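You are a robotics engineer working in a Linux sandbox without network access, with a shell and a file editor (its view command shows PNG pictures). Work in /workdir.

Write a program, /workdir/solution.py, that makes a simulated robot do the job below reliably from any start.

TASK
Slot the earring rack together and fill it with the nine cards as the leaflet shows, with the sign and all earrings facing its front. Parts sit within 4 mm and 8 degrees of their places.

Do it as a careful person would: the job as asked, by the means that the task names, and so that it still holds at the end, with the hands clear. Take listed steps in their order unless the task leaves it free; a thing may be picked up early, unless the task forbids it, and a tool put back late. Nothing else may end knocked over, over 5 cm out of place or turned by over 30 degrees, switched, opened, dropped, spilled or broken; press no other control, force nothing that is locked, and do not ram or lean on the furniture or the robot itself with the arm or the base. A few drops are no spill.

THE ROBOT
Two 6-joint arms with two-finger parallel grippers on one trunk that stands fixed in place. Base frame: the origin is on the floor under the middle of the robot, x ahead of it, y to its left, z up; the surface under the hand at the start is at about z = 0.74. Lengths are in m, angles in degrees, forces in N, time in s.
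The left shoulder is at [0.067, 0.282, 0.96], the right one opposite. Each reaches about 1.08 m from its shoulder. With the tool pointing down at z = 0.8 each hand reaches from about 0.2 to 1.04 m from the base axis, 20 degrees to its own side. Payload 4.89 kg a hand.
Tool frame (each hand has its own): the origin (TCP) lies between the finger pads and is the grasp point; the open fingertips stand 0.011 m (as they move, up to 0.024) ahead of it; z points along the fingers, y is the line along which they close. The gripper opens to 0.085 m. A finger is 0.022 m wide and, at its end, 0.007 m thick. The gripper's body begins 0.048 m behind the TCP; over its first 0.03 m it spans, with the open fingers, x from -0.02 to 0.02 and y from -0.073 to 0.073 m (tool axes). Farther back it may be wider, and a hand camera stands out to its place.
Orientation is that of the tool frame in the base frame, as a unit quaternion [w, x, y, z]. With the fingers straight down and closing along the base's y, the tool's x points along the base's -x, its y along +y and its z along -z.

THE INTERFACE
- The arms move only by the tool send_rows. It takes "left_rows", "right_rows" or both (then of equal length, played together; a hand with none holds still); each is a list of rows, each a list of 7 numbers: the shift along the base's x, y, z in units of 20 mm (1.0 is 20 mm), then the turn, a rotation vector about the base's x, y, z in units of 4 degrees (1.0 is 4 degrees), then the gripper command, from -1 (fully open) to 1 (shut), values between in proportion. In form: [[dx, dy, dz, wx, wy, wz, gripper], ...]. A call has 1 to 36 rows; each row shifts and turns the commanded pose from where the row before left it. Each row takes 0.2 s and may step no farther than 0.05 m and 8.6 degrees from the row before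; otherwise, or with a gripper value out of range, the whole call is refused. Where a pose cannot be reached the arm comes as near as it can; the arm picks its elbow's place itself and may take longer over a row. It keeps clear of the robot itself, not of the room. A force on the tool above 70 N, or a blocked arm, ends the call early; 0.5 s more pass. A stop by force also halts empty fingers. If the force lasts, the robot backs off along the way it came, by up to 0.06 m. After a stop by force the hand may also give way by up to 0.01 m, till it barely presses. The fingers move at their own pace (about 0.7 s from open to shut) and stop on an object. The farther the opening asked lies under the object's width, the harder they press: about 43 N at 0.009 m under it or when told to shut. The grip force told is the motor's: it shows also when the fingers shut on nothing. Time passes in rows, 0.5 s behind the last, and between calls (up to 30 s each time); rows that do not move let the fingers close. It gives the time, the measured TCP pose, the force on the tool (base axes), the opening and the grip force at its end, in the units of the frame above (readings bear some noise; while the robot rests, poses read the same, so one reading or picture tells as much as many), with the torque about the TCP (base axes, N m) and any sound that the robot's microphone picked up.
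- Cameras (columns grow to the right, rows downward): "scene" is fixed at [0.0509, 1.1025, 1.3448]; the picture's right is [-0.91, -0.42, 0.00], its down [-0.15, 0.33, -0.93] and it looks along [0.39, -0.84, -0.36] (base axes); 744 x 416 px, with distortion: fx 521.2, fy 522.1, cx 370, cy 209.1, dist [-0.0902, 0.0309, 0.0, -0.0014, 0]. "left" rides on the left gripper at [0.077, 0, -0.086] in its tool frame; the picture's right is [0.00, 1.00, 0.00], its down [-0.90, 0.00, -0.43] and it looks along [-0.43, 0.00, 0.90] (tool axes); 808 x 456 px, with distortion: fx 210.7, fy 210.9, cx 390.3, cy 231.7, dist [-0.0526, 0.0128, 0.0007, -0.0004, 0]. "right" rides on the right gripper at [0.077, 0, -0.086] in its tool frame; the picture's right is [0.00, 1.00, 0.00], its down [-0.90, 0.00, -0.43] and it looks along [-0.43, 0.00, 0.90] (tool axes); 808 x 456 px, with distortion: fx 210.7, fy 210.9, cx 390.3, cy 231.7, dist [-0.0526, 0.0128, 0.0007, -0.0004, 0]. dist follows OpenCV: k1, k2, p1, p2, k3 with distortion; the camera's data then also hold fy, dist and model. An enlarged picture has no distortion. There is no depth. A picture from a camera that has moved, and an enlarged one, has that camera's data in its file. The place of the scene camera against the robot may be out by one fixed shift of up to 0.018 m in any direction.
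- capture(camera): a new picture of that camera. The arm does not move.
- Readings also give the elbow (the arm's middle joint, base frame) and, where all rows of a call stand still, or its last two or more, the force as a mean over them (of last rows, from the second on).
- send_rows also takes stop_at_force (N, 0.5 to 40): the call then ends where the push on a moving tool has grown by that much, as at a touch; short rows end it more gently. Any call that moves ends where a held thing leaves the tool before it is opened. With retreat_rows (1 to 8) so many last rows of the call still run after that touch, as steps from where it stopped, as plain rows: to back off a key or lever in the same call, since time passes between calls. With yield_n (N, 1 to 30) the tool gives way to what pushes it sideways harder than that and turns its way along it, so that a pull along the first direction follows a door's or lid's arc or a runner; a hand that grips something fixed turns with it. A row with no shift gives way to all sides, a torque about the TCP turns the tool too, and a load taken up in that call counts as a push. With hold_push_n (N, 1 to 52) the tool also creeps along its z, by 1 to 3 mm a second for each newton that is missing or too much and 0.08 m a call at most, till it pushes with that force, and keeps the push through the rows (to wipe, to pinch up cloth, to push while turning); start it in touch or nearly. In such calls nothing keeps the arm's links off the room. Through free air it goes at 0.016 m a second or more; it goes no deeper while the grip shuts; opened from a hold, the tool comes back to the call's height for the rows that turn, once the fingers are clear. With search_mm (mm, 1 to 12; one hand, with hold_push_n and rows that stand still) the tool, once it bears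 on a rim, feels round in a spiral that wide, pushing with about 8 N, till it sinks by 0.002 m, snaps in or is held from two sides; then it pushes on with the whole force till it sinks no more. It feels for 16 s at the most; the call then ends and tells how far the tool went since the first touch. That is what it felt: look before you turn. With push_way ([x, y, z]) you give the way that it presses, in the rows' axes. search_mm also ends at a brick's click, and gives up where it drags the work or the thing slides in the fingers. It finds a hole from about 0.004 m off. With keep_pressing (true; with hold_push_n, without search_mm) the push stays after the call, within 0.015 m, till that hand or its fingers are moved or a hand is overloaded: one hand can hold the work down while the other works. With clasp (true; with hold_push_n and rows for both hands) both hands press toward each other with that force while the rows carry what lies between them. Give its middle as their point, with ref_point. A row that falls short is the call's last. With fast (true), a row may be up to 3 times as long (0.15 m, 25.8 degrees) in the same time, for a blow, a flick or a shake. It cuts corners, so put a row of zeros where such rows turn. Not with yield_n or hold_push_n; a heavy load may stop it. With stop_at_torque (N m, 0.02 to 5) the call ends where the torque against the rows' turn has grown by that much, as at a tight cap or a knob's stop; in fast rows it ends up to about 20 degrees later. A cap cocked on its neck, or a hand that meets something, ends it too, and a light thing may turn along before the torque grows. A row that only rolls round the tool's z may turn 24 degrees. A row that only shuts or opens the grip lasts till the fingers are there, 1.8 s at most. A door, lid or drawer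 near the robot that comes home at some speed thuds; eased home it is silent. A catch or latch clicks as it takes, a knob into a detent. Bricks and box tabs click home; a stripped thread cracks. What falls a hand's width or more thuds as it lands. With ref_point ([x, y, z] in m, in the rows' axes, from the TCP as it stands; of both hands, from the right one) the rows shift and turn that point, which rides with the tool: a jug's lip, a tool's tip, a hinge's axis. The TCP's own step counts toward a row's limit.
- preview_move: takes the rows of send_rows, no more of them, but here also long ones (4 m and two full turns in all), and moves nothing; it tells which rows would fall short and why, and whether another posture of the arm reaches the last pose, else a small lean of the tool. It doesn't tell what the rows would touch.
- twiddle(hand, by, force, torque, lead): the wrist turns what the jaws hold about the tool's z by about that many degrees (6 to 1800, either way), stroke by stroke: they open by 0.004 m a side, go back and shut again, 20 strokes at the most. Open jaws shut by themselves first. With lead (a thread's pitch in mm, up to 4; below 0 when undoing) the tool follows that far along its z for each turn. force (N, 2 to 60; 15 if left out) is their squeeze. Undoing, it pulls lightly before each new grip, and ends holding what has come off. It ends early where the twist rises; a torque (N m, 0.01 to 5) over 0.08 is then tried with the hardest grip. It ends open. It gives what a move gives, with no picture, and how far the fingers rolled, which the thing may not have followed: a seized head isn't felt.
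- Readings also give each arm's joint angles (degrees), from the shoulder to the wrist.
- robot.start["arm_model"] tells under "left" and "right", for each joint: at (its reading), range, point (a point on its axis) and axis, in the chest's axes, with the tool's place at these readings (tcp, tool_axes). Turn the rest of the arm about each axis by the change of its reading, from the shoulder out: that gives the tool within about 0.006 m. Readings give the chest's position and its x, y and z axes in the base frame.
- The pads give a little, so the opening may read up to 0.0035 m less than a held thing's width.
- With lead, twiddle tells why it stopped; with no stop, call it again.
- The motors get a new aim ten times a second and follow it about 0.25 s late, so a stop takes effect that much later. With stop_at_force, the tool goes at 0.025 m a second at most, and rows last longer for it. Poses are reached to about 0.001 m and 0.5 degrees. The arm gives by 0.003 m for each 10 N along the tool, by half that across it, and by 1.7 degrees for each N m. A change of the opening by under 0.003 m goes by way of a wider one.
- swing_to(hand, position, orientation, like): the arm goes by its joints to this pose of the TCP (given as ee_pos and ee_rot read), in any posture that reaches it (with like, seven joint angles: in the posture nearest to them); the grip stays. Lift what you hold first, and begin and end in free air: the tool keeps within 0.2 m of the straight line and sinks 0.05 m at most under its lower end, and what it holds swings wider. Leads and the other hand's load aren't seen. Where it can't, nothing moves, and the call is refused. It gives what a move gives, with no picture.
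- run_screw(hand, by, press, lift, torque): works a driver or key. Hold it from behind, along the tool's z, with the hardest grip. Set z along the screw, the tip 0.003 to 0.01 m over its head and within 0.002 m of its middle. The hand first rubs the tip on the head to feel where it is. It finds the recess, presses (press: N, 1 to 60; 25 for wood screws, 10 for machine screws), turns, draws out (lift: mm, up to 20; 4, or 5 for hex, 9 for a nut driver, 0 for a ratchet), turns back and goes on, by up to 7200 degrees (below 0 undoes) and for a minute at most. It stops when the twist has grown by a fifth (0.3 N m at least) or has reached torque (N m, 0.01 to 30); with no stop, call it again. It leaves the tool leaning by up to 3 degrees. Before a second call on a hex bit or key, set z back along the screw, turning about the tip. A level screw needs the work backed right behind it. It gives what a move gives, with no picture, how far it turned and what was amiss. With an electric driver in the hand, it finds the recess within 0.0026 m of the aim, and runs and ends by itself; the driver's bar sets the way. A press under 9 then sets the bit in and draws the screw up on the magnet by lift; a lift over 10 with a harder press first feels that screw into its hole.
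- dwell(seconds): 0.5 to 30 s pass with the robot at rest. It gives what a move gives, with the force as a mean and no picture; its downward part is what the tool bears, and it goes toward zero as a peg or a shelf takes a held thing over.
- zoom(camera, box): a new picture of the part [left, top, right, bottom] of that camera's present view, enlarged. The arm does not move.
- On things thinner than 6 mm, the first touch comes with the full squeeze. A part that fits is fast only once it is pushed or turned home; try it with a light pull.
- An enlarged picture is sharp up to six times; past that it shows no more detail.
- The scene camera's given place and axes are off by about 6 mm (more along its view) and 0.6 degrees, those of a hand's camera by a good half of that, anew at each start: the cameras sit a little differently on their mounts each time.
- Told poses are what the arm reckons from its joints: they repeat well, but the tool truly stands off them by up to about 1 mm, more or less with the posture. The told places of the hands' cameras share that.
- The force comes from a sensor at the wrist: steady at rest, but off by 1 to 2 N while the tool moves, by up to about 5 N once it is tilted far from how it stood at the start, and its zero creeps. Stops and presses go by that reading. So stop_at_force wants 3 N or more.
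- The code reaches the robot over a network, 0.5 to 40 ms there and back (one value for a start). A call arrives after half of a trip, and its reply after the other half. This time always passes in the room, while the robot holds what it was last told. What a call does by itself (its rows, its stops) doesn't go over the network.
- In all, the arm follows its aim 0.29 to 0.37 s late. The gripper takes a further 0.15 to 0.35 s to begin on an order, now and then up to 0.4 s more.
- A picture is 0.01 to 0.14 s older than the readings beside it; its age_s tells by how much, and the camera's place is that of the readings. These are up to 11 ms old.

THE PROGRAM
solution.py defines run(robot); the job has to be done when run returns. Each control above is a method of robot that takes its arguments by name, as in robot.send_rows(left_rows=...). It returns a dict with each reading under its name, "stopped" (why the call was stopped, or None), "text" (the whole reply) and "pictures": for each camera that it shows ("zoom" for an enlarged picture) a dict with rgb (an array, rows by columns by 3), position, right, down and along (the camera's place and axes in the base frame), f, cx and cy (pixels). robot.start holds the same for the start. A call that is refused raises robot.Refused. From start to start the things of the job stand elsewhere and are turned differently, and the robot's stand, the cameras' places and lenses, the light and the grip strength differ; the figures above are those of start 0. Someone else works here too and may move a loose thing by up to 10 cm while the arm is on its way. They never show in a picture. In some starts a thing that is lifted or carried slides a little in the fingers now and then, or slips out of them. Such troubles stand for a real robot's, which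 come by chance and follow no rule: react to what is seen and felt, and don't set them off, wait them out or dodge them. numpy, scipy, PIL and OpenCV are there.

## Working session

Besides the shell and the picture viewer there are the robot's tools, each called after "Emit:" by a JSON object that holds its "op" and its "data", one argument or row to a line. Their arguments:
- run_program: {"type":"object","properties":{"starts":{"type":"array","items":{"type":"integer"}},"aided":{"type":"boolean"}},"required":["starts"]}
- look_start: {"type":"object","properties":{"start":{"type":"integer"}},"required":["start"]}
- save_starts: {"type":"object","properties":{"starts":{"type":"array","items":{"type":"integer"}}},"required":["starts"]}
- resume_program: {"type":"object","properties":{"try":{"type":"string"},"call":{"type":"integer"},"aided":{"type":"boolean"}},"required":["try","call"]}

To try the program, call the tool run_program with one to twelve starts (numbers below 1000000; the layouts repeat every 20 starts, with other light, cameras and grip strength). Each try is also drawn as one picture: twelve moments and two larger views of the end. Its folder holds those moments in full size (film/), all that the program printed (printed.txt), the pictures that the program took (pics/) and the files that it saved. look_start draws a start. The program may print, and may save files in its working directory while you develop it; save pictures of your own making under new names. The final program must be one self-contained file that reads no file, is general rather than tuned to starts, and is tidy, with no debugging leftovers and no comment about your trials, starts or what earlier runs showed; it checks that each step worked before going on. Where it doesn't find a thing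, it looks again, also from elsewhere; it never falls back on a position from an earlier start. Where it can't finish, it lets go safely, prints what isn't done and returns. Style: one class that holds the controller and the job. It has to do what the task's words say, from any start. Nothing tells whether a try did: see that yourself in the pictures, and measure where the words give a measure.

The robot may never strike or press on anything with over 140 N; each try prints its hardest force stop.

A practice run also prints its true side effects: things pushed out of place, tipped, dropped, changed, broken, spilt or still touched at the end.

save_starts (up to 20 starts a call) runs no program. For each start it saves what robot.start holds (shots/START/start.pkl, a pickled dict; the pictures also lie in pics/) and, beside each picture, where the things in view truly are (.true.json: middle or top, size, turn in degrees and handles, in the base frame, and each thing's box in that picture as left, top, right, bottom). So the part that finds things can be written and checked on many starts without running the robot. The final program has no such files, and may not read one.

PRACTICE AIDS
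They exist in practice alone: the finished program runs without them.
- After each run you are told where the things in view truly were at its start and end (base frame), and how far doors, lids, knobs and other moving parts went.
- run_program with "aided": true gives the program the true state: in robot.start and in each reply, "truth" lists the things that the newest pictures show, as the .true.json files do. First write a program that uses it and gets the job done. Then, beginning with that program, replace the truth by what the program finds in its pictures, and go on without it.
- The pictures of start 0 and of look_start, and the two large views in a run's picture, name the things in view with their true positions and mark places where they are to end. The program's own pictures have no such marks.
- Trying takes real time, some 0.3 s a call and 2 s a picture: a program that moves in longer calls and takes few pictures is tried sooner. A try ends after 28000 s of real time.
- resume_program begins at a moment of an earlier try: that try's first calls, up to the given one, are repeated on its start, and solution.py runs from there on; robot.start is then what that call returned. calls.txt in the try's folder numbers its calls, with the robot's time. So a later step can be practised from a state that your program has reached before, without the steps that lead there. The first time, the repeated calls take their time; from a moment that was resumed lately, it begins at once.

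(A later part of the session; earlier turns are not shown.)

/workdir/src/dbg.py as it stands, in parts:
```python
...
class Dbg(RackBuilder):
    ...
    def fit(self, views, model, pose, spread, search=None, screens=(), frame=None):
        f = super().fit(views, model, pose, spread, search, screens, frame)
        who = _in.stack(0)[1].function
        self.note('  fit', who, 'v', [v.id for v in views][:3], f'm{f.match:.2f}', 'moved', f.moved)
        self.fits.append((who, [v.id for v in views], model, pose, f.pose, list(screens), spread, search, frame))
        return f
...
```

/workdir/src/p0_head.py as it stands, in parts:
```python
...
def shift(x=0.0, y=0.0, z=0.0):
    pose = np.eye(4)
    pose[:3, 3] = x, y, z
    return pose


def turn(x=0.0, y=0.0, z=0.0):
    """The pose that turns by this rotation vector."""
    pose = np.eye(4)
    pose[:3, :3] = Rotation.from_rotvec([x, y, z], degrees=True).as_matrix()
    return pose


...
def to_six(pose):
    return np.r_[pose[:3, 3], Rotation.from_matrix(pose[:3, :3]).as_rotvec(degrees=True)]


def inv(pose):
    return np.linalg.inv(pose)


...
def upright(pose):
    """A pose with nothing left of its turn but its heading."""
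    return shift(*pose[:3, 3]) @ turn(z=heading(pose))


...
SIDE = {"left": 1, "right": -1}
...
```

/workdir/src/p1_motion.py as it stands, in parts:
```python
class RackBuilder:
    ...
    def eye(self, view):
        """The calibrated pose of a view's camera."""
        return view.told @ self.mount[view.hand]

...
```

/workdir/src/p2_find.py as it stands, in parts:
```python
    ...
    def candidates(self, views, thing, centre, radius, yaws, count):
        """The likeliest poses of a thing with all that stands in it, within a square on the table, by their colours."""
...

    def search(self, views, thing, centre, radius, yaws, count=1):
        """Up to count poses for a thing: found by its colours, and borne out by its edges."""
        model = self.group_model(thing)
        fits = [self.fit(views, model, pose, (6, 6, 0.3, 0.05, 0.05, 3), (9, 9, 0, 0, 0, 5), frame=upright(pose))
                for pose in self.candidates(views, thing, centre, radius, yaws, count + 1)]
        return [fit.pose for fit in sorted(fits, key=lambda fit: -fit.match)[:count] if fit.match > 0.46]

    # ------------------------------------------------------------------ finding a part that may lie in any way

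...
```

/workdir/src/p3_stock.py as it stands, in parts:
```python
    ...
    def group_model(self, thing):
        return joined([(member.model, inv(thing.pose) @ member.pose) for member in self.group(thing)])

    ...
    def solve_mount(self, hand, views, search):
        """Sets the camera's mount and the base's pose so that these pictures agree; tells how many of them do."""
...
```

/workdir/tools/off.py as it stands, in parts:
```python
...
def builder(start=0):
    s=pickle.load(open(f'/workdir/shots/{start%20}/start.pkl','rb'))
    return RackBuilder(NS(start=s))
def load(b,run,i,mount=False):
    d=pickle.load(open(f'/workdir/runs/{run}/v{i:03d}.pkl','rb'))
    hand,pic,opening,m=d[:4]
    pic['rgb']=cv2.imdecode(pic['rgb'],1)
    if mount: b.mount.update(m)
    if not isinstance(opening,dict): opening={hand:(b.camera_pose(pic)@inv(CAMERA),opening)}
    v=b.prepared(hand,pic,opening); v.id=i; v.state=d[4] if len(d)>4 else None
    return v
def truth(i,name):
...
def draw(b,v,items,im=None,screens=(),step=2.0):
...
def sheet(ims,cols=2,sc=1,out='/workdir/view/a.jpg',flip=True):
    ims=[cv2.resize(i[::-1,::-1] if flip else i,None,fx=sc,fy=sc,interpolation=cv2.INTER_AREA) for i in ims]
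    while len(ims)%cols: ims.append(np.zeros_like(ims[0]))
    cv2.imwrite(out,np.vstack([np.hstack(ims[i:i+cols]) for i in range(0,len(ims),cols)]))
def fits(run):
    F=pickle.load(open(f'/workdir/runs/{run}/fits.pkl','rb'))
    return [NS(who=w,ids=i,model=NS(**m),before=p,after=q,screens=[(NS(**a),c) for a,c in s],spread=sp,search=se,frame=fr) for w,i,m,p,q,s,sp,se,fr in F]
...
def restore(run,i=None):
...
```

```bash
cd /workdir && sed -n 300,539p src/p4_job.py
```

```text
        handy = [grasp for grasp in kind.grasps if any(grasp is some for some in free)
                 and any(self.fits_seat(other, part, grasp.pose, grasp.width, seat) for seat in seats)]
        for options in filter(None, (handy, free)):
            stations = [(grasp.cost + self.distrust(other, grasp), grasp.pose) for grasp in options]
            k = self.meet(hand, stations, options[0].opening, STAND_OFF)
            if k is not None:
                break
        else:
            raise Setback("the %s cannot be passed to the other hand" % part.name)
        grasp, tool = options[k], self.tool(hand)
        self.jaws[other] = grasp.opening
        self.go(other, tool @ part.held @ grasp.pose @ shift(z=-45), speed=20)
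        view = self.picture(other, carry(tool @ part.held, corners(part.model)), 14)
        fit = self.fit_warily([view], part.model, tool @ part.held, (1, 2, 1, 1, 0.5, 1), (None, (3, 5, 0, 0, 0, 3)),
                              self.obstacles(), tool @ part.held @ grasp.pose @ shift(z=18))
        self.note("HANDOVER", other, round(fit.match, 2), fit.moved, "grasp", to_six(grasp.pose), "tools", tool[:3, 2:].T, self.tool(other)[:3, 2])
        part.sure = fit.match > 0.5
        part.pose = fit.pose if part.sure else tool @ part.held
        goal, width = self.corrected(other, stance(part.pose) @ grasp.pose), part.grasp.width
        if not (self.move(other, goal @ shift(z=-35), goal, speed=7, stop_at_force=5) and self.grip(other, part, grasp)):
            self.failed.append((other, grasp))
            part.sure = False
            self.go(other, goal @ shift(z=-STAND_OFF), speed=20)
            raise Setback("the %s hand did not get hold of the %s" % (other, part.name))
        self.set_jaws(hand, width + RELEASE)
        self.go(hand, self.aim[hand] @ shift(z=-STAND_OFF), speed=20)

    # ------------------------------------------------------------------ putting a part into its seat

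    def post_watch(self, hand):
        """Brings the idle hand to where its camera sees the rack's front or back; tells whether it got there."""
        target, side = carry(self.base.pose, [0, 0, 110]), SIDE[hand]
        scenery = joined([(self.scenery(), shift()), (self.keep_out(OTHER[hand]), shift())])
        posts = []
        for bearing, distance in itertools.product(range(65, 156, 10), (400, 470, 540)):
            pose = self.looking(target, side * bearing + 180, 30, distance)
            slant = max(0.8 - abs(np.sin(np.radians(side * bearing - heading(self.base.pose)))), 0)
            if self.reaches(hand, pose) and self.room(hand, [pose], self.outline(hand), scenery) > 22:
                there = np.allclose(pose, self.aim[hand], atol=0.03, rtol=0.02)
                posts.append((10 * slant + abs(bearing - 120) / 45 + abs(distance - 470) / 100 - 2 * there, there, pose))
        return any(there or self.pass_by(hand, pose) for _, there, pose in sorted(posts, key=lambda post: post[0])[:3])

    def second_view(self, hand, points):
        """The idle hand's picture of these points, put on the footing on which the rack's pose is known."""
        view = self.picture(hand, points, 14)
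        fit = self.fit([view], self.group_model(self.base), self.base.pose, (1.5, 1.5, 1.5, 0.05, 0.05, 0.05),
                       (3, 3, 0, 0, 0, 0), self.loads(view))
        if fit.match > 0.4:
            view.told = self.base.pose @ inv(fit.pose) @ view.told
        return view

    def look_at_load(self, hand, seat, watched):
        """Measures the rack, and how the part sits in the fingers; tells whether it sat as it was thought to."""
        part, tool = self.load[hand], self.tool(hand)
        points = np.r_[carry(self.base.pose @ seat, corners(part.model)), carry(tool @ part.held, corners(part.model))]
        views = [self.picture(hand, points, 14)]
        if not self.refit(views, self.base, (2, 2, 0.7, 0.1, 0.1, 0.6), (3, 3, 0, 0, 0, 0)):
            raise Setback("the rack was not where it had been")
        if watched:
            views.append(self.second_view(OTHER[hand], points))
        fit = self.fit_warily(views, part.model, tool @ part.held, (3, 0.5, 5, 0.4, 4, 0.4),
                              (None, (4, 0, 8, 0, 7, 0), (9, 0, 20, 0, 12, 0), LENGTHWISE), self.obstacles(), tool @ shift(z=14))
        self.note('LOAD', part.name, round(fit.match, 2), fit.moved)
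        if fit.match > 0.5:
            part.held = inv(tool) @ fit.pose
        return fit.match > 0.5 and np.abs(fit.moved).max() < 3

    def offset(self, hand, seat):
        """The held part's pose against its seat."""
        return to_six(inv(self.base.pose @ seat) @ self.tool(hand) @ self.load[hand].held)

    def place(self, hand, part, seat):
        """Lines the held part up over its seat by sight, feels it in, lets it go and checks that it sits."""
        kind = KINDS[part.kind]
        half = min(np.abs(corners(part.model)[:, :2]).max(), PANEL_XS[1])

        def above(height, aside=(0, 0)):
            return self.base.pose @ seat @ shift(*aside, kind.depth + height) @ inv(part.held)

        self.travel(hand, above(HOVER))
        watched = self.post_watch(OTHER[hand])
        view = self.picture(hand, carry(self.base.pose, corners(BASE)))
        if not self.refit([view], self.base, (3, 3, 0.7, 0.1, 0.1, 1.5), (5, 5, 0, 0, 0, 2)):
            self.find_again(hand, self.base)
            raise Setback("the rack was not where it had been")
        for aside in ((0, 0), (0, 0), (1, 0.5), (-1, -0.5), (-1, 0.5), (1, -0.5)):
            for _ in range(3):
                self.move(hand, self.corrected(hand, above(12)), speed=10, stop_at_force=5)
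                if self.look_at_load(hand, seat, watched):
                    break
            for height in (3.5, 2.5, 2, 2):
                self.move(hand, self.corrected(hand, above(height, aside)), speed=8, stop_at_force=6)
                error = self.offset(hand, seat) - [*aside, 0, 0, 0, 0]
                self.note("error", error)
                if np.hypot(*error[:2]) + half * np.radians(abs(error[5])) < 0.9 or self.now["stopped"]:
                    break
            for force, radius, pace in ((6, 0, 1.4), (11, 0.8, 0.6), (11, 0.8, 0.6)):
                rest = self.offset(hand, seat)[2]
                if rest > 1.8:
                    steps = np.arange(1, (rest + 3.5) / pace + 1)
                    self.play(hand, [shift(radius * np.cos(k), radius * np.sin(k), -pace * k) @ self.aim[hand] for k in steps],
                              stop_at_force=force)
                    self.note("pressed", self.offset(hand, seat))
            if abs(self.offset(hand, seat)[2]) > 1.8:
                self.look_at_load(hand, seat, watched)
            if abs(self.offset(hand, seat)[2]) < 1.8:
                break
        else:
            self.go(hand, above(HOVER), speed=12)
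            self.failed.append((hand, part.grasp))
            part.sure = False
            raise Setback("the %s did not go in" % part.name)
        self.take_seat(part, seat)
        self.let_go(hand, part.pose)
        points = carry(part.pose, corners(part.model))
        view = self.second_view(OTHER[hand], points) if watched else self.picture(hand, points)
        if not self.sits(part, [view]):
            part.host, part.seat, part.astray = None, None, True
            raise Setback("the %s does not seem to sit in its place" % part.name)

    def take_seat(self, part, seat):
        """Enters a part as sitting in this seat."""
        part.host, part.seat, part.pose = self.base, seat, self.base.pose @ seat @ (SAG if part.kind == "card" else shift())

    def sits(self, part, views):
        """Whether these pictures show a part in its seat."""
        fit = self.fit_warily(views, part.model, part.pose, (1, 1, 3, 2, 2, 0.5), (None, (0, 0, 14, 6, 6, 0)),
                              self.obstacles(part), part.pose @ shift(*middle(part.model)))
        self.note('VERIFY', part.name, round(fit.match, 2), fit.moved)
        return fit.match > 0.45 and np.all(np.abs(fit.moved) < TOLERANCE)

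    # ------------------------------------------------------------------ the job

    def free_seats(self, seats):
        taken = [thing.seat[:3, 3] for thing in self.things if thing.seat is not None]
        return [seat for seat in seats if not any(np.allclose(seat[:3, 3], place) for place in taken)]

    def fetch(self, name, seats):
        """Gets a part of this name into a hand, or at least nearer to that."""
        parts = [thing for thing in self.things if thing.name == name and thing.seat is None]
        parts = [part for part in parts if part.origin is not None] or parts
        part = parts[0]
        if part.astray:
            self.locate(part, seats)
            pivot = shift(*middle(part.model))
            for seat in seats:
                if part.sure and np.all(np.abs(to_six(inv(self.base.pose @ seat @ pivot) @ part.pose @ pivot)) < TOLERANCE):
                    return self.take_seat(part, seat)
        choice = self.plan(parts, seats) or self.plan_pinch(part)
        tipping = not choice and part.kind == "card" and part.pose[2, 1] > 0.9999 and self.plan_tipping(part)
        if choice:
            self.pick(*choice)
        elif tipping:
            self.tip_up(part, tipping)
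        elif part.host is None:
            self.nudge(part)
        else:
            raise Setback("no hand can take a %s" % name)

    def advance(self, name, seats):
        """Takes the next step towards bringing a part of this name into one of these seats."""
        hand = next((hand for hand in SIDE if self.load[hand] is not None), None)
        if hand is None:
            return self.fetch(name, seats)
        part = self.load[hand]
        if not part.sure:
            return self.examine(hand)
        grip = inv(part.held)
        for seat in sorted(seats, key=lambda seat: self.strain(hand, shift(z=HOVER) @ self.base.pose @ seat @ grip)):
            if (self.distrust(hand, part.grasp) < 25
                    and self.can_deliver(hand, part, grip, part.grasp.width, seat, self.aim[hand])):
                return self.place(hand, part, seat)
        return self.hand_over(hand, seats)

    def fill(self, name, seats):
        """Brings one part of this name into one of these seats, and gives up when the same thing keeps going wrong."""
        self.failed, setbacks = [], []
        for _ in range(40):
            try:
                self.advance(name, seats)
            except Setback as setback:
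                self.note("SETBACK", setback)
                setbacks.append(str(setback))
                if setbacks.count(setbacks[-1]) > 5:
                    raise
            if len(self.free_seats(seats)) < len(seats):
                return
        raise Setback("no %s could be brought into its place" % name)

    def inspect(self):
        """Looks the rack over, in which a loose rail or panel shows in what it carries; tells whether all sits well."""
        views = self.views_round(carry(self.base.pose, [0, 0, 100]), 140)
        loose = [part for part in self.things if part.kind in ("card", "sign") and not self.sits(part, views)]
        for part in loose:
            part.host, part.seat, part.astray = None, None, True
        return not loose

    def assemble(self):
        """Takes the leaflet's steps in their order, and makes good what the last look shows to be amiss."""
        for hand in SIDE:
            self.go(hand, shift(z=max(1080 - self.aim[hand][2, 3], 0)) @ self.aim[hand])
        for hand in SIDE:
            self.go(hand, self.parking(hand))
        self.take_stock()
        for _ in range(3):
            for name, seats in LEAFLET_STEPS:
                while self.free_seats(seats):
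                    self.fill(name, self.free_seats(seats))
            if self.inspect():
                return
        raise Setback("not all parts sit as they should")

    def set_down(self, hand):
        """Lowers what a hand holds onto free table, and lets it go."""
        part, pose = self.load[hand], self.aim[hand]
        foot = np.r_[carry(pose @ part.held, middle(part.model))[:2], carry(pose, corners(self.outline(hand)))[:, 2].min()]
        places = grid(range(360, 761, 40), range(-320, 321, 40), [TABLE + 20])
        for place in places[np.argsort(-self.openness(part, places))[:30]]:
            goal = shift(*(place - foot)) @ pose
            if self.room(hand, [goal], self.outline(hand), self.scenery()) > 10 and self.make_way(hand, goal):
                self.move(hand, shift(z=-25) @ goal, speed=5, stop_at_force=4)
                return self.let_go(hand, self.tool(hand) @ part.held)
        raise Setback("there is no room to set the %s down" % part.name)

    def run(self):
        """Does the job, says how it went, and ends with both hands empty and clear."""
        try:
            self.assemble()
            print("The rack is put together and holds all nine cards.")
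        except Exception as trouble:
            missing = dict.fromkeys(name for name, seats in LEAFLET_STEPS if self.free_seats(seats))
            print("Not finished: %s. Not in place: %s." % (trouble, ", ".join(missing)))
        for hand in SIDE:
            try:
                self.aim[hand] = self.tool(hand)
                if self.load[hand] is not None:
                    self.set_down(hand)
                self.park(hand)
            except Exception as trouble:
                print("The %s hand is not clear: %s." % (hand, trouble))
```

```bash
cd /workdir && cat tools/t_sup.py tools/off.py; cat src/dbg.py; cat build.sh final.sh
```

```text
from off import *
k,n=map(int,sys.argv[1:3])
runs=sorted(glob.glob('/workdir/runs/027_*'))+sorted(glob.glob('/workdir/runs/026_*'))
for r in runs[k::n]:
    run=r.split('/')[-1]; st=int(run.split('start')[1]); b=builder(st); V=[load(b,run,i) for i in range(1,7)]
    out=[]
    F=[f for f in fits(run) if f.who=='search' and len(f.ids)==6 and f.ids[0]==1]
    T=[(n,p) for n in ('base','rail') for p in truth(st,n)]
    for f in F:
        singles=[b.fit([v],f.model,f.after,(6,6,0.3,0.05,0.05,3),(7,7,0,0,0,0),frame=upright(f.after)) for v in V]
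        j=b.fit(V,f.model,f.after,(6,6,0.3,0.05,0.05,3),None,frame=upright(f.after))
        s=sum(x.match*x.samples for x in singles)/max(sum(x.samples for x in singles),1)
        out.append(f'{len(f.model.edges)}:{j.match:.2f}>{s:.2f}')
    print(run[4:],' '.join(out).replace('0.','.'),flush=True)
import glob,pickle,json,sys,re,time
import numpy as np, cv2
src=''.join(open(f).read() for f in sorted(glob.glob('/workdir/src/p*.py')))
exec(compile(src,'core','exec'))
np.set_printoptions(precision=2,suppress=True,linewidth=170)
from types import SimpleNamespace as NS
def builder(start=0):
    s=pickle.load(open(f'/workdir/shots/{start%20}/start.pkl','rb'))
    return RackBuilder(NS(start=s))
def load(b,run,i,mount=False):
    d=pickle.load(open(f'/workdir/runs/{run}/v{i:03d}.pkl','rb'))
    hand,pic,opening,m=d[:4]
    pic['rgb']=cv2.imdecode(pic['rgb'],1)
    if mount: b.mount.update(m)
    if not isinstance(opening,dict): opening={hand:(b.camera_pose(pic)@inv(CAMERA),opening)}
    v=b.prepared(hand,pic,opening); v.id=i; v.state=d[4] if len(d)>4 else None
    return v
def truth(i,name):
    T={}
    for c in ('scene','left','right'):
        for t in json.load(open(f'/workdir/shots/{i%20}/pics/000_{c}.true.json'))['things']:
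            T[(t['name'],tuple(t['centre']))]=t
    out=[]
    for t in T.values():
        if name in t['name']:
            z=746 if 'base' in name else t['foot_top_z'][0]*1000
            out.append(shift(t['centre'][0]*1000,t['centre'][1]*1000,z)@turn(z=t['yaw']))
    return out
def draw(b,v,items,im=None,screens=(),step=2.0):
    im=v.rgb[:,:,::-1].copy() if im is None else im
    for k,(model,pose) in enumerate(items):
        ends=carry(pose,model.edges[:,:2]); eye=b.eye(v)[:3,3]
        facing=np.einsum("ikj,ij->ik", model.edges[:, 2:] @ pose[:3, :3].T, unit(eye - ends.mean(axis=1)))
        P=np.concatenate([np.linspace(a,c,max(3,int(np.linalg.norm(a-c)/step))) for a,c in ends[facing.max(1)>0.02]])
        P=P[b.in_sight(v,P,[*items,*screens])]
        for u in b.project(v,P)[0]:
            cv2.circle(im,(int(u[0]*16),int(u[1]*16)),10,[(0,0,255),(0,255,0),(255,0,255),(0,255,255)][k%4],-1,cv2.LINE_AA,4)
    return im
def sheet(ims,cols=2,sc=1,out='/workdir/view/a.jpg',flip=True):
    ims=[cv2.resize(i[::-1,::-1] if flip else i,None,fx=sc,fy=sc,interpolation=cv2.INTER_AREA) for i in ims]
    while len(ims)%cols: ims.append(np.zeros_like(ims[0]))
    cv2.imwrite(out,np.vstack([np.hstack(ims[i:i+cols]) for i in range(0,len(ims),cols)]))
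def fits(run):
    F=pickle.load(open(f'/workdir/runs/{run}/fits.pkl','rb'))
    return [NS(who=w,ids=i,model=NS(**m),before=p,after=q,screens=[(NS(**a),c) for a,c in s],spread=sp,search=se,frame=fr) for w,i,m,p,q,s,sp,se,fr in F]
def overlay(b,run,i,F,step=2.0,raw=False):
    v=load(b,run,i,True); im=v.rgb[:,:,::-1].copy()
    if not raw:
        for k,f in enumerate([f for f in F if i in f.ids and len(f.ids)<3]):
            if f.who=='second_view':
                if f.after is not None: v.told=f.before@inv(f.after)@v.told
                continue
            ends=carry(f.after,f.model.edges[:,:2]); eye=b.eye(v)[:3,3]
            facing=np.einsum("ikj,ij->ik", f.model.edges[:, 2:] @ f.after[:3, :3].T, unit(eye - ends.mean(axis=1)))
            P=np.concatenate([np.linspace(a,c,max(3,int(np.linalg.norm(a-c)/step))) for a,c in ends[facing.max(1)>0.02]])
            P=P[b.in_sight(v,P,[(f.model,f.after),*f.screens])]
            for u in b.project(v,P)[0]:
                cv2.circle(im,(int(u[0]*16),int(u[1]*16)),10,[(0,0,255),(0,255,0),(255,0,255),(0,255,255)][k%4],-1,cv2.LINE_AA,4)
    return im
def restore(run,i=None):
    b=builder(int(run.split('start')[1]))
    i=i or len(glob.glob(f'/workdir/runs/{run}/v*.pkl'))
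    v=load(b,run,i,True); st=v.state
    b.things=[NS(**t,model=MODELS[t['kind']]) for t in st['things']]
    for t in b.things: t.host=None if t.host is None else b.things[t.host]
    for t in b.things:
        if not hasattr(t,'sure'):
            t.sure=True; t.astray=False; t.grasp=None
            if t.origin: t.origin=(t if t.origin[0] is None else next(u for u in b.things if u.kind==t.origin[0].kind),t.origin[1]); t.origin=(t.origin[0],inv(t.origin[0].pose)@t.origin[1])
        else:
            if t.origin: t.origin=(b.things[t.origin[0]],t.origin[1])
            t.grasp=t.grasp and NS(**t.grasp)
    for t in b.things: t.trail=list(getattr(t,'trail',[]))
    if 'walls' in st: b.corner=corner_shape(*st['walls'])
    b.note=lambda *a:print('   ',*a)
    b.load={h:None if k is None else b.things[k] for h,k in st['load'].items()}
    b.base=b.things[0]; b.table_colour=st['table']; b.aim=dict(v.tools)
    return b,v
def fake(b):
    def play(hand,poses,**o):
        for p in poses:
            d=to_six(inv(b.aim[hand])@p); assert np.linalg.norm(d[:3])<=50 and np.linalg.norm(d[3:])<=8.6,d
            b.aim[hand]=p
        b.now=dict(b.now,stopped=None); return True
    b.play=play; b.tool=lambda h:b.aim[h]; b.aim={h:b.parking(h) for h in SIDE}
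    b.opening=lambda h:max(b.jaws[h],1.4); b.holds=lambda h,g:True
    b.picture=lambda *a:None; b.refit=lambda *a:True
    b.fit_warily=lambda v,m,pose,*a:NS(pose=pose,match=1.0,moved=np.zeros(6)); b.best_turn=lambda v,p,pose,f,t:NS(pose=pose,match=1.0); b.facing=lambda *a:1
    b.second_view=lambda *a:None
    def place(hand,part,seat): print('    PLACE',hand); b.take_seat(part,seat); b.load[hand]=None
    b.place=place
    def locate(part,seats): part.astray=False; part.sure=False
    b.locate=locate


import pickle as _pk, time as _tm, traceback as _tb, inspect as _in
np.set_printoptions(precision=2, suppress=True, linewidth=200)
class Dbg(RackBuilder):
    count = 0
    def __init__(self, robot):
        self.log = open('log.txt', 'w'); self.t0 = _tm.time(); self.calls = 0; self.depth = 0; self.fits = []
        super().__init__(robot)
    def note(self, *a):
        print(f'[{self.calls} t{self.now["time"]:.0f} r{_tm.time()-self.t0:.0f}]', *a, file=self.log, flush=True)
    def prepared(self, hand, picture, opening):
        view = super().prepared(hand, picture, opening)
        self.count += 1; self.calls += 1
        view.id = self.count
        pic = dict(picture); pic['rgb'] = cv2.imencode('.jpg', picture['rgb'], [1, 97, cv2.IMWRITE_JPEG_SAMPLING_FACTOR, cv2.IMWRITE_JPEG_SAMPLING_FACTOR_444])[1]
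        _pk.dump((hand, pic, opening, dict(self.mount), self.state()), open(f'v{self.count:03d}.pkl', 'wb'))
        return view
    def state(self):
        ix = lambda t: next((i for i, o in enumerate(self.things) if o is t), None)
        return dict(things=[{**{k: v for k, v in vars(t).items() if k not in ('model', 'host', 'grasp')}, 'grasp': t.grasp and dict(vars(t.grasp)), 'host': ix(t.host), 'origin': t.origin and (ix(t.origin[0]), t.origin[1])} for t in self.things],
                    load={h: ix(p) for h, p in self.load.items()}, table=self.table_colour, walls=(self.corner.centres[1, 0] - self.corner.halves[1, 0], self.corner.centres[2, 1] + self.corner.halves[2, 1]), truth=self.now.get('truth'))
    def fit(self, views, model, pose, spread, search=None, screens=(), frame=None):
        f = super().fit(views, model, pose, spread, search, screens, frame)
        who = _in.stack(0)[1].function
        self.note('  fit', who, 'v', [v.id for v in views][:3], f'm{f.match:.2f}', 'moved', f.moved)
        self.fits.append((who, [v.id for v in views], model, pose, f.pose, list(screens), spread, search, frame))
        return f
    def play(self, hand, poses, **options):
        self.calls += (len(poses) + 35) // 36; ok = None; had = any(p is not None for p in self.load.values())
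        try:
            ok = super().play(hand, poses, **options)
        finally:
            n = self.now
            if not ok or options or had or len(poses) == 1:
                self.note('  play', hand[0], len(poses), options or '', 'err', to_six(inv(poses[-1]) @ self.tool(hand)), 'F', np.array(n[hand + '_ft_force']), 'T', np.array(n[hand + '_wrist_torque']), f'w{self.opening("left"):.1f}/{self.opening("right"):.1f}', n['stopped'] or '')
            self.watch_truth()
            for line in n['text'].split('\n'):
                if any(k in line.lower() for k in ('sound', 'heard', 'thud', 'click', 'short', 'slid', 'slip')): self.note('  TEXT', line[:300])
        return ok
    known = None
    def watch_truth(self):
        T = self.now.get('truth')
        if not T: return
        if self.known is None: self.known = []
        for t in T:
            c = np.array(t['centre']) * 1000
            if not any(k in t['name'] for k in ('rack', 'panel', 'rail', 'card', 'sign')): continue
            held = [h for h, p in self.load.items() if p is not None and p.kind in t['name'] and np.linalg.norm(carry(self.tool(h) @ p.held, corners(p.model).max(0) * [0, 0, .5]) - c) < 15]
            if held:
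                h = held[0]; p = self.load[h]
                self.note('    held', carry(inv(self.tool(h) @ p.held), c) - corners(p.model).max(0) * [0, 0, .5], t['tilt'])
                continue
            if not any(n == t['name'] and np.linalg.norm(c - k) < 4 for n, k in self.known):
                if self.things: self.note('  TRUTH', t['name'], c, t['yaw'], t['tilt'])
                self.known.append((t['name'], c))
    def calibrate(self, hand):
        super().calibrate(hand); self.note('CAL', hand, to_six(self.mount[hand]), to_six(self.base.pose))
    def pick(self, hand, part, grasp):
        self.note('PICK', part.name, part.pose[:3, 3], hand, 'tip', (grasp.pose @ shift(z=24))[:3, 3], 'z', grasp.pose[:3, 2], 'w', grasp.width, 'world z', (part.pose @ grasp.pose)[:3, 2])
        super().pick(hand, part, grasp)
    def tip_up(self, card, t):
        self.note('TIP_UP', t.hand, t.side, card.pose[:3, 3]); super().tip_up(card, t)
    def take_seat(self, part, seat):
        self.note('SEATED', part.name, seat[:3, 3]); super().take_seat(part, seat)
    def fill(self, name, seats):
        self.steps = 0
        try: super().fill(name, seats)
        except Setback as e:
            self.note('GAVE UP', name, e); print('GAVE UP', name, e, 'call', self.calls); raise
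    def assemble(self):
        try: super().assemble()
        except Exception:
            self.note(_tb.format_exc()); raise
    steps = 0
    def advance(self, name, seats):
        self.steps += 1
        if CAP and self.steps > CAP: raise Setback('capped')
        return super().advance(name, seats)
    dice = None
    def follow(self, hand, poses, **options):
        part = self.load[hand]
        if self.dice is None: self.dice = np.random.default_rng(int(1e5 * abs(self.robot.start['left_ee_pos'][1])) + SEED)
        if part is not None and len(poses) > 14 and _in.stack(0)[4].function == 'place' and not hasattr(part, 'dropped'):
            part.dropped = True
            if self.dice.uniform() < DROP.get(part.kind, 0):
                steps = np.cumsum([np.linalg.norm((a - b)[:3, 3]) + 3 for a, b in zip(poses, poses[1:])])
                k = int(np.searchsorted(steps, self.dice.uniform(*DROP_AT) * steps[-1]))
                self.note('FORCED DROP', part.name, poses[k][:3, 3])
                send, self.load[hand] = self.robot.send_rows, None
                class R:
                    n = 0
                    def send_rows(r, **o):
                        for row in o[hand + '_rows']:
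                            r.n += 1
                            if r.n >= k: row[6] = 1 - 2 * (part.grasp.width + 9) / OPEN
                        return send(**o)
                robot, self.robot = self.robot, R()
                self.play(hand, poses[:k + 3]); self.robot = robot
                self.load[hand] = part; self.play(hand, [self.aim[hand]] * 4)
                poses = poses[k + 3:]
        super().follow(hand, poses, **options)


DROP, DROP_AT, SEED, CAP = {}, (0.05, 0.95), 0, 20
def run(robot):
    b = Dbg(robot)
    finish(b, b.run)


def finish(b, job):
    try:
        job()
    except Exception:
        print(_tb.format_exc()[-200:]); b.note(_tb.format_exc())
        try:
            for h in SIDE: b.play(h, [b.aim[h]] * 4); b.picture(h)
        except Exception: pass
    _pk.dump([(w, i, dict(vars(m)), p, q, [(dict(vars(a)), c) for a, c in s], sp, se, fr) for w, i, m, p, q, s, sp, se, fr in b.fits], open('fits.pkl', 'wb'))
    print('t', b.now['time'], 'pics', b.count, 'real', round(_tm.time() - b.t0))
cd /workdir; cat src/p*.py src/dbg.py > solution.py; python -m py_compile solution.py && echo built
python3 - <<'P'
import glob,re
s=''.join(open(f).read().rstrip('\n')+'\n'+('\n\n' if 'p0' in f or 'p4' in f else '\n') for f in sorted(glob.glob('/workdir/src/p*.py')))
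s=re.sub(r'(?m)^ *self\.note\(.*\n','',s)
s+='def run(robot):\n    RackBuilder(robot).run()\n'
compile(s,'solution.py','exec'); open('/workdir/solution.py','w').write(s); print('final', s.count('\n'), 'lines')
P
```

```bash
cd /workdir/tools && cat > t_106.py <<'E'
from off import *
run='027_start106'; st=106
b=builder(st); V=[load(b,run,i) for i in range(1,7)]
F=[f for f in fits(run) if f.who=='search' and len(f.ids)==6 and f.ids[0]==1]
T=truth(st,'base')
print('truth',[to_six(t) for t in T])
for f in F[:2]:
    print(to_six(f.before),to_six(f.after))
f=F[0]
for v in V:
    x=b.fit([v],f.model,f.after,(6,6,0.3,0.05,0.05,3),(7,7,0,0,0,0),frame=upright(f.after))
    y=b.fit([v],f.model,f.after,(6,6,6,0.5,0.5,3),(9,9,9,0,0,0),frame=upright(f.after))
    print(v.id,v.hand,round(x.match,2),x.samples,x.moved,round(y.match,2),y.moved)
sheet([draw(b,v,[(f.model,f.after)]) for v in V],cols=2,sc=1)
E
python3 t_106.py
```

```text
truth [array([575.,  14., 746.,   0.,   0.,  52.])]
[580.  18. 746.   0.   0.  51.] [584.46  15.82 745.82  -0.     0.    52.4 ]
[ 628. -266.  740.    0.    0.   87.] [ 626.18 -270.63  739.68   -0.     -0.     86.76]
1 left 0.63 124 [-2.85 -0.04  0.04 -0.    0.    0.22] 0.93 [-2.84 -2.59 -7.2   0.   -0.02  0.1 ]
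2 left 0.77 86 [ 0.2  -0.99 -0.02 -0.    0.    0.06] 0.88 [-2.34 -2.97 -6.04  0.06  0.21  0.01]
3 left 0.56 136 [ 2.28  9.68 -0.08 -0.   -0.   -0.02] 0.98 [ 0.13  9.33 -7.44 -0.1  -0.07  0.15]
4 right 0.42 118 [-6.22  2.57  0.    0.   -0.   -0.07] 0.98 [-10.06   2.52  -6.34   0.    -0.02  -0.05]
5 right 0.61 82 [-2.65  0.02 -0.01  0.   -0.   -0.06] 0.94 [-9.33  2.58 -5.76  0.07  0.1  -0.  ]
6 right 0.44 134 [-4.42  8.46 -0.01 -0.    0.   -0.04] 0.98 [-10.69   8.76  -6.21   0.09  -0.03  -0.08]
```

View /workdir/view/a.jpg

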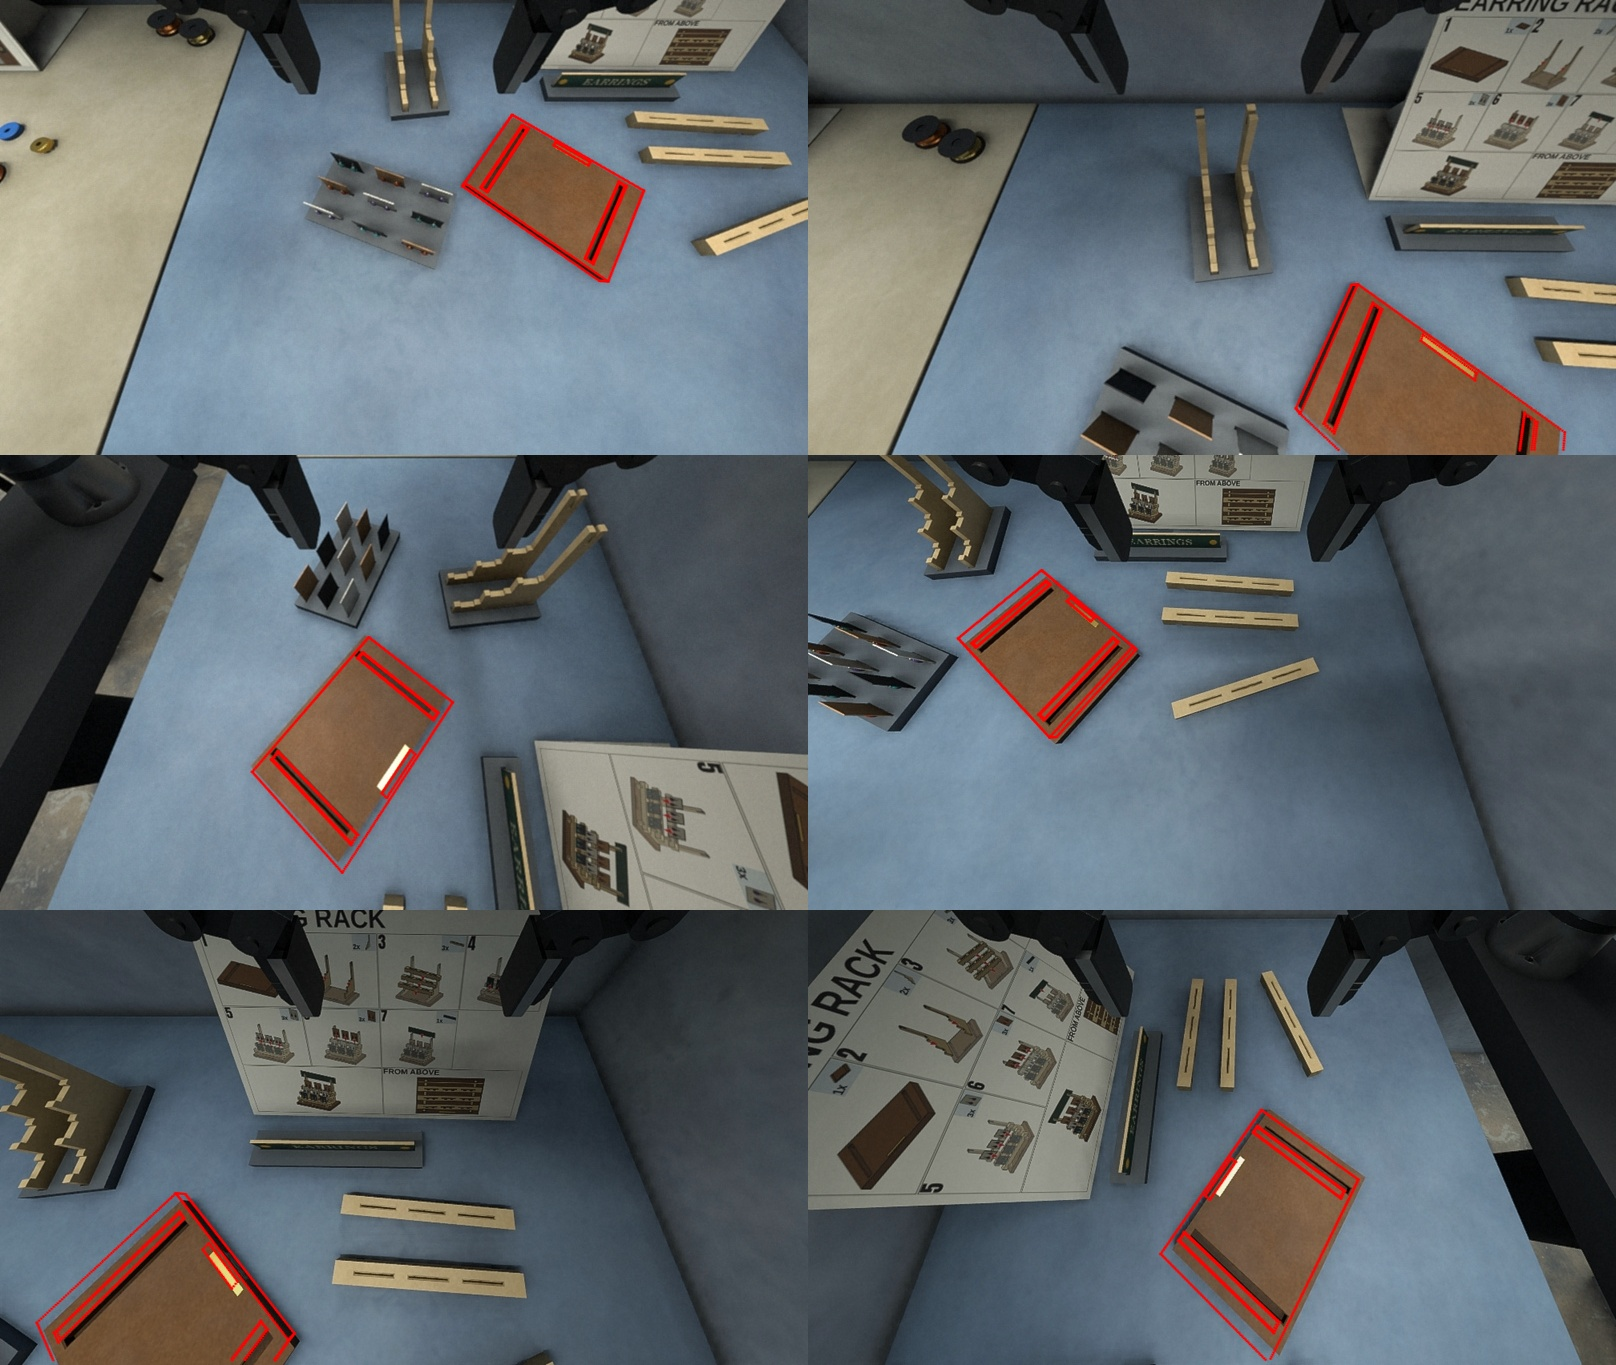

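```bash
cd /workdir/tools && cat > t_sup.py <<'E'
from off import *
k,n=map(int,sys.argv[1:3])
runs=sorted(glob.glob('/workdir/runs/027_*'))+sorted(glob.glob('/workdir/runs/026_*'))
for r in runs[k::n]:
    run=r.split('/')[-1]; st=int(run.split('start')[1]); b=builder(st); V=[load(b,run,i) for i in range(1,7)]
    out=[]
    F=[f for f in fits(run) if f.who=='search' and len(f.ids)==6 and f.ids[0]==1]
    t=time.time()
    for f in F:
        singles=[b.fit([v],f.model,f.after,(6,6,6,0.05,0.05,1),(11,11,10,0,0,0),frame=upright(f.after)) for v in V]
        j=b.fit(V,f.model,f.after,(6,6,0.3,0.05,0.05,3),None,frame=upright(f.after))
        s=sum(x.match*x.samples for x in singles)/max(sum(x.samples for x in singles),1)
        out.append(f'{len(f.model.edges)}:{j.match:.2f}>{s:.2f}')
    print(run[4:],' '.join(out).replace('0.','.'),round(time.time()-t),flush=True)
E
(OMP_NUM_THREADS=1 python3 t_sup.py 0 2 > /tmp/s0.txt &  OMP_NUM_THREADS=1 python3 t_sup.py 1 2 > /tmp/s1.txt; wait); cat /tmp/s0.txt /tmp/s1.txt | sort
```

```text
start100 32:.55>.83 60:.68>.88 60:.61>.83 60:.74>.93 60:.35>.51 12:.76>.91 12:.05>.05 232:.58>.86 232:.24>.26 52:.81>.96 52:.40>.48 156:.59>.82 156:.26>.30 6
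start101 32:.71>.87 60:.85>.96 60:.78>.84 60:.84>.95 60:.41>.43 12:.79>.91 12:.27>.28 232:.59>.89 232:.22>.24 52:.74>.99 52:.46>.53 156:.68>.83 156:.14>.16 5
start102 32:.69>.89 60:.67>.88 60:.70>.87 60:.68>.91 60:.17>.16 12:.78>.95 12:.42>.58 232:.85>.88 232:.26>.31 52:.84>.98 52:.42>.47 156:.69>.91 156:.26>.35 6
start103 32:.47>.90 60:.76>.81 60:.64>.93 60:.60>.89 12:.61>.97 12:.03>.03 232:.56>.91 232:.18>.22 52:.67>.87 52:.33>.43 156:.59>.89 156:.27>.31 7
start104 32:.58>.95 60:.82>.89 60:.82>.91 60:.98>.91 12:.64>.95 12:.67>.67 232:.44>.92 232:.28>.32 52:.74>.88 52:.38>.37 156:.60>.90 156:.26>.31 7
start105 32:.54>.81 60:.76>.88 60:.79>.97 60:.70>.78 60:.24>.42 12:.57>.90 12:.23>.31 232:.67>.89 232:.19>.19 52:.68>.91 52:.27>.40 156:.67>.85 156:.27>.37 5
start106 32:.45>.95 60:.60>.88 60:.63>.83 60:.86>.95 60:.44>.53 12:.83>.96 12:.23>.33 232:.57>.87 232:.21>.29 52:.54>.94 52:.36>.47 156:.56>.91 156:.32>.37 5
start107 32:.69>.93 60:.80>.92 60:.93>.90 60:.85>.93 60:.34>.40 12:.84>.91 12:.23>.57 232:.62>.95 232:.32>.34 52:.79>.96 52:.41>.40 156:.72>.89 156:.29>.35 5
start108 32:.58>.91 60:.89>.91 60:.62>.89 60:.68>.92 60:.36>.45 12:.76>.91 12:.47>.48 232:.54>.91 232:.19>.18 52:.67>.95 52:.35>.43 156:.61>.88 156:.12>.13 5
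start109 32:.55>.92 60:.84>.96 60:.71>.91 60:.73>.92 60:.37>.33 12:.62>.96 12:.27>.35 232:.81>.91 232:.29>.30 52:.72>.97 52:.44>.47 156:.77>.86 156:.31>.39 4
start110 32:.59>.85 60:.84>.91 60:.72>.86 60:.82>.95 60:.36>.35 12:.52>.98 12:.31>.42 232:.70>.91 232:.09>.07 52:.68>.88 52:.26>.35 156:.70>.90 156:.25>.29 5
start111 32:.65>.96 60:.67>.97 60:.88>.96 60:.75>.89 60:.39>.57 12:.64>.93 12:.06>.07 232:.64>.88 232:.14>.18 52:.84>.95 52:.43>.42 156:.72>.90 156:.10>.13 5
start112 32:.72>.93 60:.75>.94 60:.80>.86 60:.78>.83 60:.26>.26 12:.72>.91 12:.55>.58 232:.68>.90 232:.31>.29 52:.83>.99 52:.27>.41 156:.77>.88 156:.29>.35 6
start113 32:.64>.89 60:.83>.97 60:.74>.92 60:.81>.88 60:.41>.47 12:.64>.96 12:.03>.03 232:.62>.90 232:.19>.20 52:.74>.98 52:.31>.42 156:.74>.84 156:.14>.22 5
start114 32:.66>.97 60:.76>.87 60:.89>.93 60:.85>.97 60:.42>.49 12:.81>.97 12:.21>.31 232:.86>.93 232:.24>.26 52:.77>.98 52:.38>.46 156:.81>.85 156:.31>.36 6
start115 32:.61>.89 60:.80>.91 60:.85>.87 60:.87>.97 60:.38>.49 12:.81>.96 12:.07>.07 232:.83>.93 232:.28>.30 52:.84>.98 52:.36>.38 156:.73>.86 156:.27>.37 7
start116 32:.71>.98 60:.66>.92 60:.79>.97 60:.73>.91 60:.46>.48 12:.60>.97 12:.33>.39 232:.74>.94 232:.26>.29 52:.72>.99 52:.23>.38 156:.63>.91 156:.33>.41 5
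start117 32:.51>.97 60:.77>.92 60:.68>.92 60:.69>.92 12:.66>.90 12:.39>.42 232:.55>.90 232:.26>.29 52:.53>.95 52:.29>.38 156:.60>.87 156:.14>.15 5
start118 32:.63>.96 60:.89>.93 60:.61>.92 60:.65>.90 60:.33>.39 12:.58>.94 12:.30>.40 232:.68>.91 232:.21>.28 52:.74>.95 52:.38>.43 156:.74>.85 156:.30>.40 5
start119 32:.65>.91 60:.74>.92 60:.72>.89 60:.54>.89 60:.51>.56 12:.67>.96 12:.27>.30 232:.75>.91 232:.24>.25 52:.68>.93 52:.42>.47 156:.71>.85 156:.31>.39 6
start121 32:.71>.87 60:.78>.83 60:.83>.95 60:.85>.95 60:.34>.56 12:.70>.91 12:.51>.52 232:.65>.91 232:.22>.24 52:.91>.99 52:.41>.51 156:.68>.83 156:.15>.15 5
start122 32:.68>.91 60:.82>.91 60:.82>.90 60:.68>.91 60:.31>.37 12:.85>.93 12:.51>.50 232:.75>.91 232:.32>.32 52:.75>.98 52:.42>.47 156:.70>.89 156:.31>.42 6
start135 32:.73>.88 60:.62>.93 60:.69>.91 60:.57>.92 60:.34>.52 12:.68>.97 12:.03>.03 232:.80>.93 232:.24>.27 52:.68>.96 52:.39>.50 156:.73>.86 156:.31>.36 7
start138 32:.57>.97 60:.70>.92 60:.83>.93 60:.78>.95 12:.73>.94 12:.30>.39 232:.56>.89 232:.21>.23 52:.72>.98 52:.40>.46 156:.66>.84 156:.42>.47 4
```

```bash
cd /workdir/tools && cat > t_sup2.py <<'E'
from off import *
for r in sorted(glob.glob('/workdir/runs/0[12]*_start*')):
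    run=r.split('/')[-1]
    try: F=fits(run)
    except Exception as e: continue
    F=[f for f in F if f.who=='search' and f.ids[0]>6]
    if not F: continue
    st=int(run.split('start')[1]); b=builder(st); out=[]
    for f in F[:8]:
        try: V=[load(b,run,i,True) for i in f.ids]
        except Exception as e: break
        singles=[b.fit([v],f.model,f.after,(6,6,6,0.05,0.05,1),(11,11,10,0,0,0),frame=upright(f.after)) for v in V]
        j=b.fit(V,f.model,f.after,(6,6,0.3,0.05,0.05,3),None,frame=upright(f.after))
        s=sum(x.match*x.samples for x in singles)/max(sum(x.samples for x in singles),1)
        out.append(f'v{f.ids[0]}x{len(f.ids)} {len(f.model.edges)}:{j.match:.2f}>{s:.2f}')
    print(run,' | '.join(out).replace('0.','.'),flush=True)
E
python3 t_sup2.py
```

```text
010_start15 v42x1 60:.92>.93
010_start19 v32x1 60:1.00>1.00 | v32x1 60:.93>.94 | v32x1 60:1.00>1.00
015_start13 v415x1 440:.86>.86 | v415x1 440:.22>.20
015_start2 v399x1 60:.97>.96
015_start5 v34x1 60:.95>.96 | v34x1 60:.85>.85
018_start21 v32x1 60:.93>.93 | v32x1 60:1.00>1.00
018_start22 v42x1 60:.81>.81
018_start26 v86x1 60:.85>.88
018_start28 v37x1 60:.80>.83 | v37x1 60:.94>.94
018_start31 v32x1 60:.97>.97 | v32x1 60:.55>.54
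026_start119 v37x1 60:.97>.98
027_start109 v37x1 60:.99>.99 | v37x1 60:.88>.88
```

```bash
cd /workdir && cp -r src src_bak_027 && python3 - <<'E'
p='src/p2_find.py'; s=open(p).read()
old=s[s.index('    def search(self, views'):s.index('    # ------------------------------------------------------------------ finding a part that may lie')]
new='''    def support(self, views, model, pose):
        """The share of a model's edges that the pictures show, each one with some leeway for its camera's error."""
        fits = [self.fit([view], model, pose, (6, 6, 6, 0.05, 0.05, 1), (11, 11, 10, 0, 0, 0), frame=upright(pose))
                for view in views]
        return sum(fit.match * fit.samples for fit in fits) / (sum(fit.samples for fit in fits) + 1)

    def search(self, views, thing, centre, radius, yaws, count=1):
        """Up to count poses for a thing: found by its colours, and borne out by its edges."""
        model, found = self.group_model(thing), []
        poses = [self.fit(views, model, pose, (6, 6, 0.3, 0.05, 0.05, 3), (9, 9, 0, 0, 0, 5), frame=upright(pose)).pose
                 for pose in self.candidates(views, thing, centre, radius, yaws, count + 1)]
        for support, pose in sorted(((self.support(views, model, pose), pose) for pose in poses), key=lambda pair: -pair[0]):
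            if support > 0.62 and all(np.linalg.norm((pose - other)[:3, 3]) > 20 for other in found):
                found.append(pose)
        return found[:count]

'''
open(p,'w').write(s.replace(old,new))
E
cd tools && cat > t_cal.py <<'E'
from off import *
k,n=map(int,sys.argv[1:3])
runs=sorted(glob.glob('/workdir/runs/027_*'))
rng=np.random.default_rng(k)
for r in runs[k::n]:
    run=r.split('/')[-1]; st=int(run.split('start')[1])
    F=[f for f in fits(run) if f.who=='solve_mount']
    if not F: continue
    ids=[]
    for f in F:
        if f.ids[0] in ids: break
        ids.append(f.ids[0])
    b,v=restore(run,ids[0]); V=[load(b,run,i) for i in ids]; hand=V[0].hand
    b.mount={h:np.eye(4) for h in SIDE}; P=b.base.pose.copy()
    for s in ((11,11,14,0,0,0),(4,4,4,0,0,0),None): b.solve_mount(hand,V,s)
    M,Q=b.mount[hand].copy(),b.base.pose.copy(); out=[]
    for d in (10,16):
        a=rng.uniform(0,6.28); 
        for S in (((11,11,14,0,0,0),(4,4,4,0,0,0),None),((18,18,14,0,0,0),(9,9,9,0,0,0),None)):
            b.mount={h:np.eye(4) for h in SIDE}; b.base.pose=shift(d*np.cos(a),d*np.sin(a))@Q@turn(z=1)
            ag=[b.solve_mount(hand,V,s) for s in S]
            out.append(f'{ag} {np.abs(to_six(inv(M)@b.mount[hand])).max():.2f}')
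    print(run[4:],len(V),to_six(M)[:3],to_six(inv(Q)@P)[[0,1,5]],' | '.join(out),flush=True)
E
(OMP_NUM_THREADS=1 python3 t_cal.py 0 2 > /tmp/s0.txt 2>&1 &  OMP_NUM_THREADS=1 python3 t_cal.py 1 2 > /tmp/s1.txt 2>&1; wait); cat /tmp/s0.txt /tmp/s1.txt | sort
```

```text
start104 6 [4.73 1.33 6.82] [-3.08  1.29  0.2 ] [6, 6, 6] 0.00 | [6, 6, 6] 0.00 | [2, 5, 6] 0.06 | [3, 6, 6] 0.00
start105 6 [1.45 0.62 4.72] [-2.91  0.39 -0.45] [6, 6, 6] 0.00 | [6, 6, 6] 0.00 | [0, 0, 0] 4.72 | [2, 6, 6] 0.00
start107 6 [-3.87 -0.28 -4.46] [-1.7  -0.41  0.34] [6, 6, 6] 0.00 | [6, 6, 6] 0.00 | [3, 6, 6] 0.00 | [6, 6, 6] 0.00
start108 6 [ 2.08 -0.17  1.4 ] [0.38 4.01 0.24] [6, 6, 6] 0.00 | [6, 6, 6] 0.00 | [2, 4, 4] 1.39 | [6, 6, 6] 0.00
start109 6 [ 1.32 -0.26 -8.44] [-1.93 -0.67  0.39] [5, 6, 6] 0.00 | [6, 6, 6] 0.00 | [2, 2, 4] 6.10 | [6, 6, 6] 0.00
start110 6 [2.07 0.28 2.36] [-2.07 -1.53 -0.12] [4, 6, 6] 0.00 | [3, 4, 6] 1.96 | [5, 6, 6] 0.45 | [3, 3, 3] 6.13
start111 6 [1.41 1.69 3.37] [-0.95  0.12  0.1 ] [6, 6, 6] 0.00 | [6, 6, 6] 0.00 | [4, 4, 4] 5.34 | [6, 6, 6] 0.00
start121 6 [2.17 3.06 1.85] [-3.27 -3.17  0.03] [5, 6, 6] 0.00 | [6, 6, 6] 0.00 | [4, 5, 5] 0.11 | [6, 6, 6] 0.00
start122 6 [ 1.3  -0.56  1.22] [-3.71  0.95  0.01] [6, 6, 6] 0.00 | [6, 6, 6] 0.00 | [4, 4, 5] 0.33 | [6, 6, 6] 0.00
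start135 6 [-0.06  1.13 -0.85] [-1.09  0.45  0.14] [5, 6, 6] 0.00 | [5, 6, 6] 0.00 | [2, 6, 6] 0.00 | [4, 6, 6] 0.00
start138 6 [-0.08 -1.58 -9.91] [-0.68  4.14  0.57] [6, 6, 6] 0.00 | [6, 6, 6] 0.00 | [1, 1, 4] 6.76 | [6, 6, 6] 0.00
```

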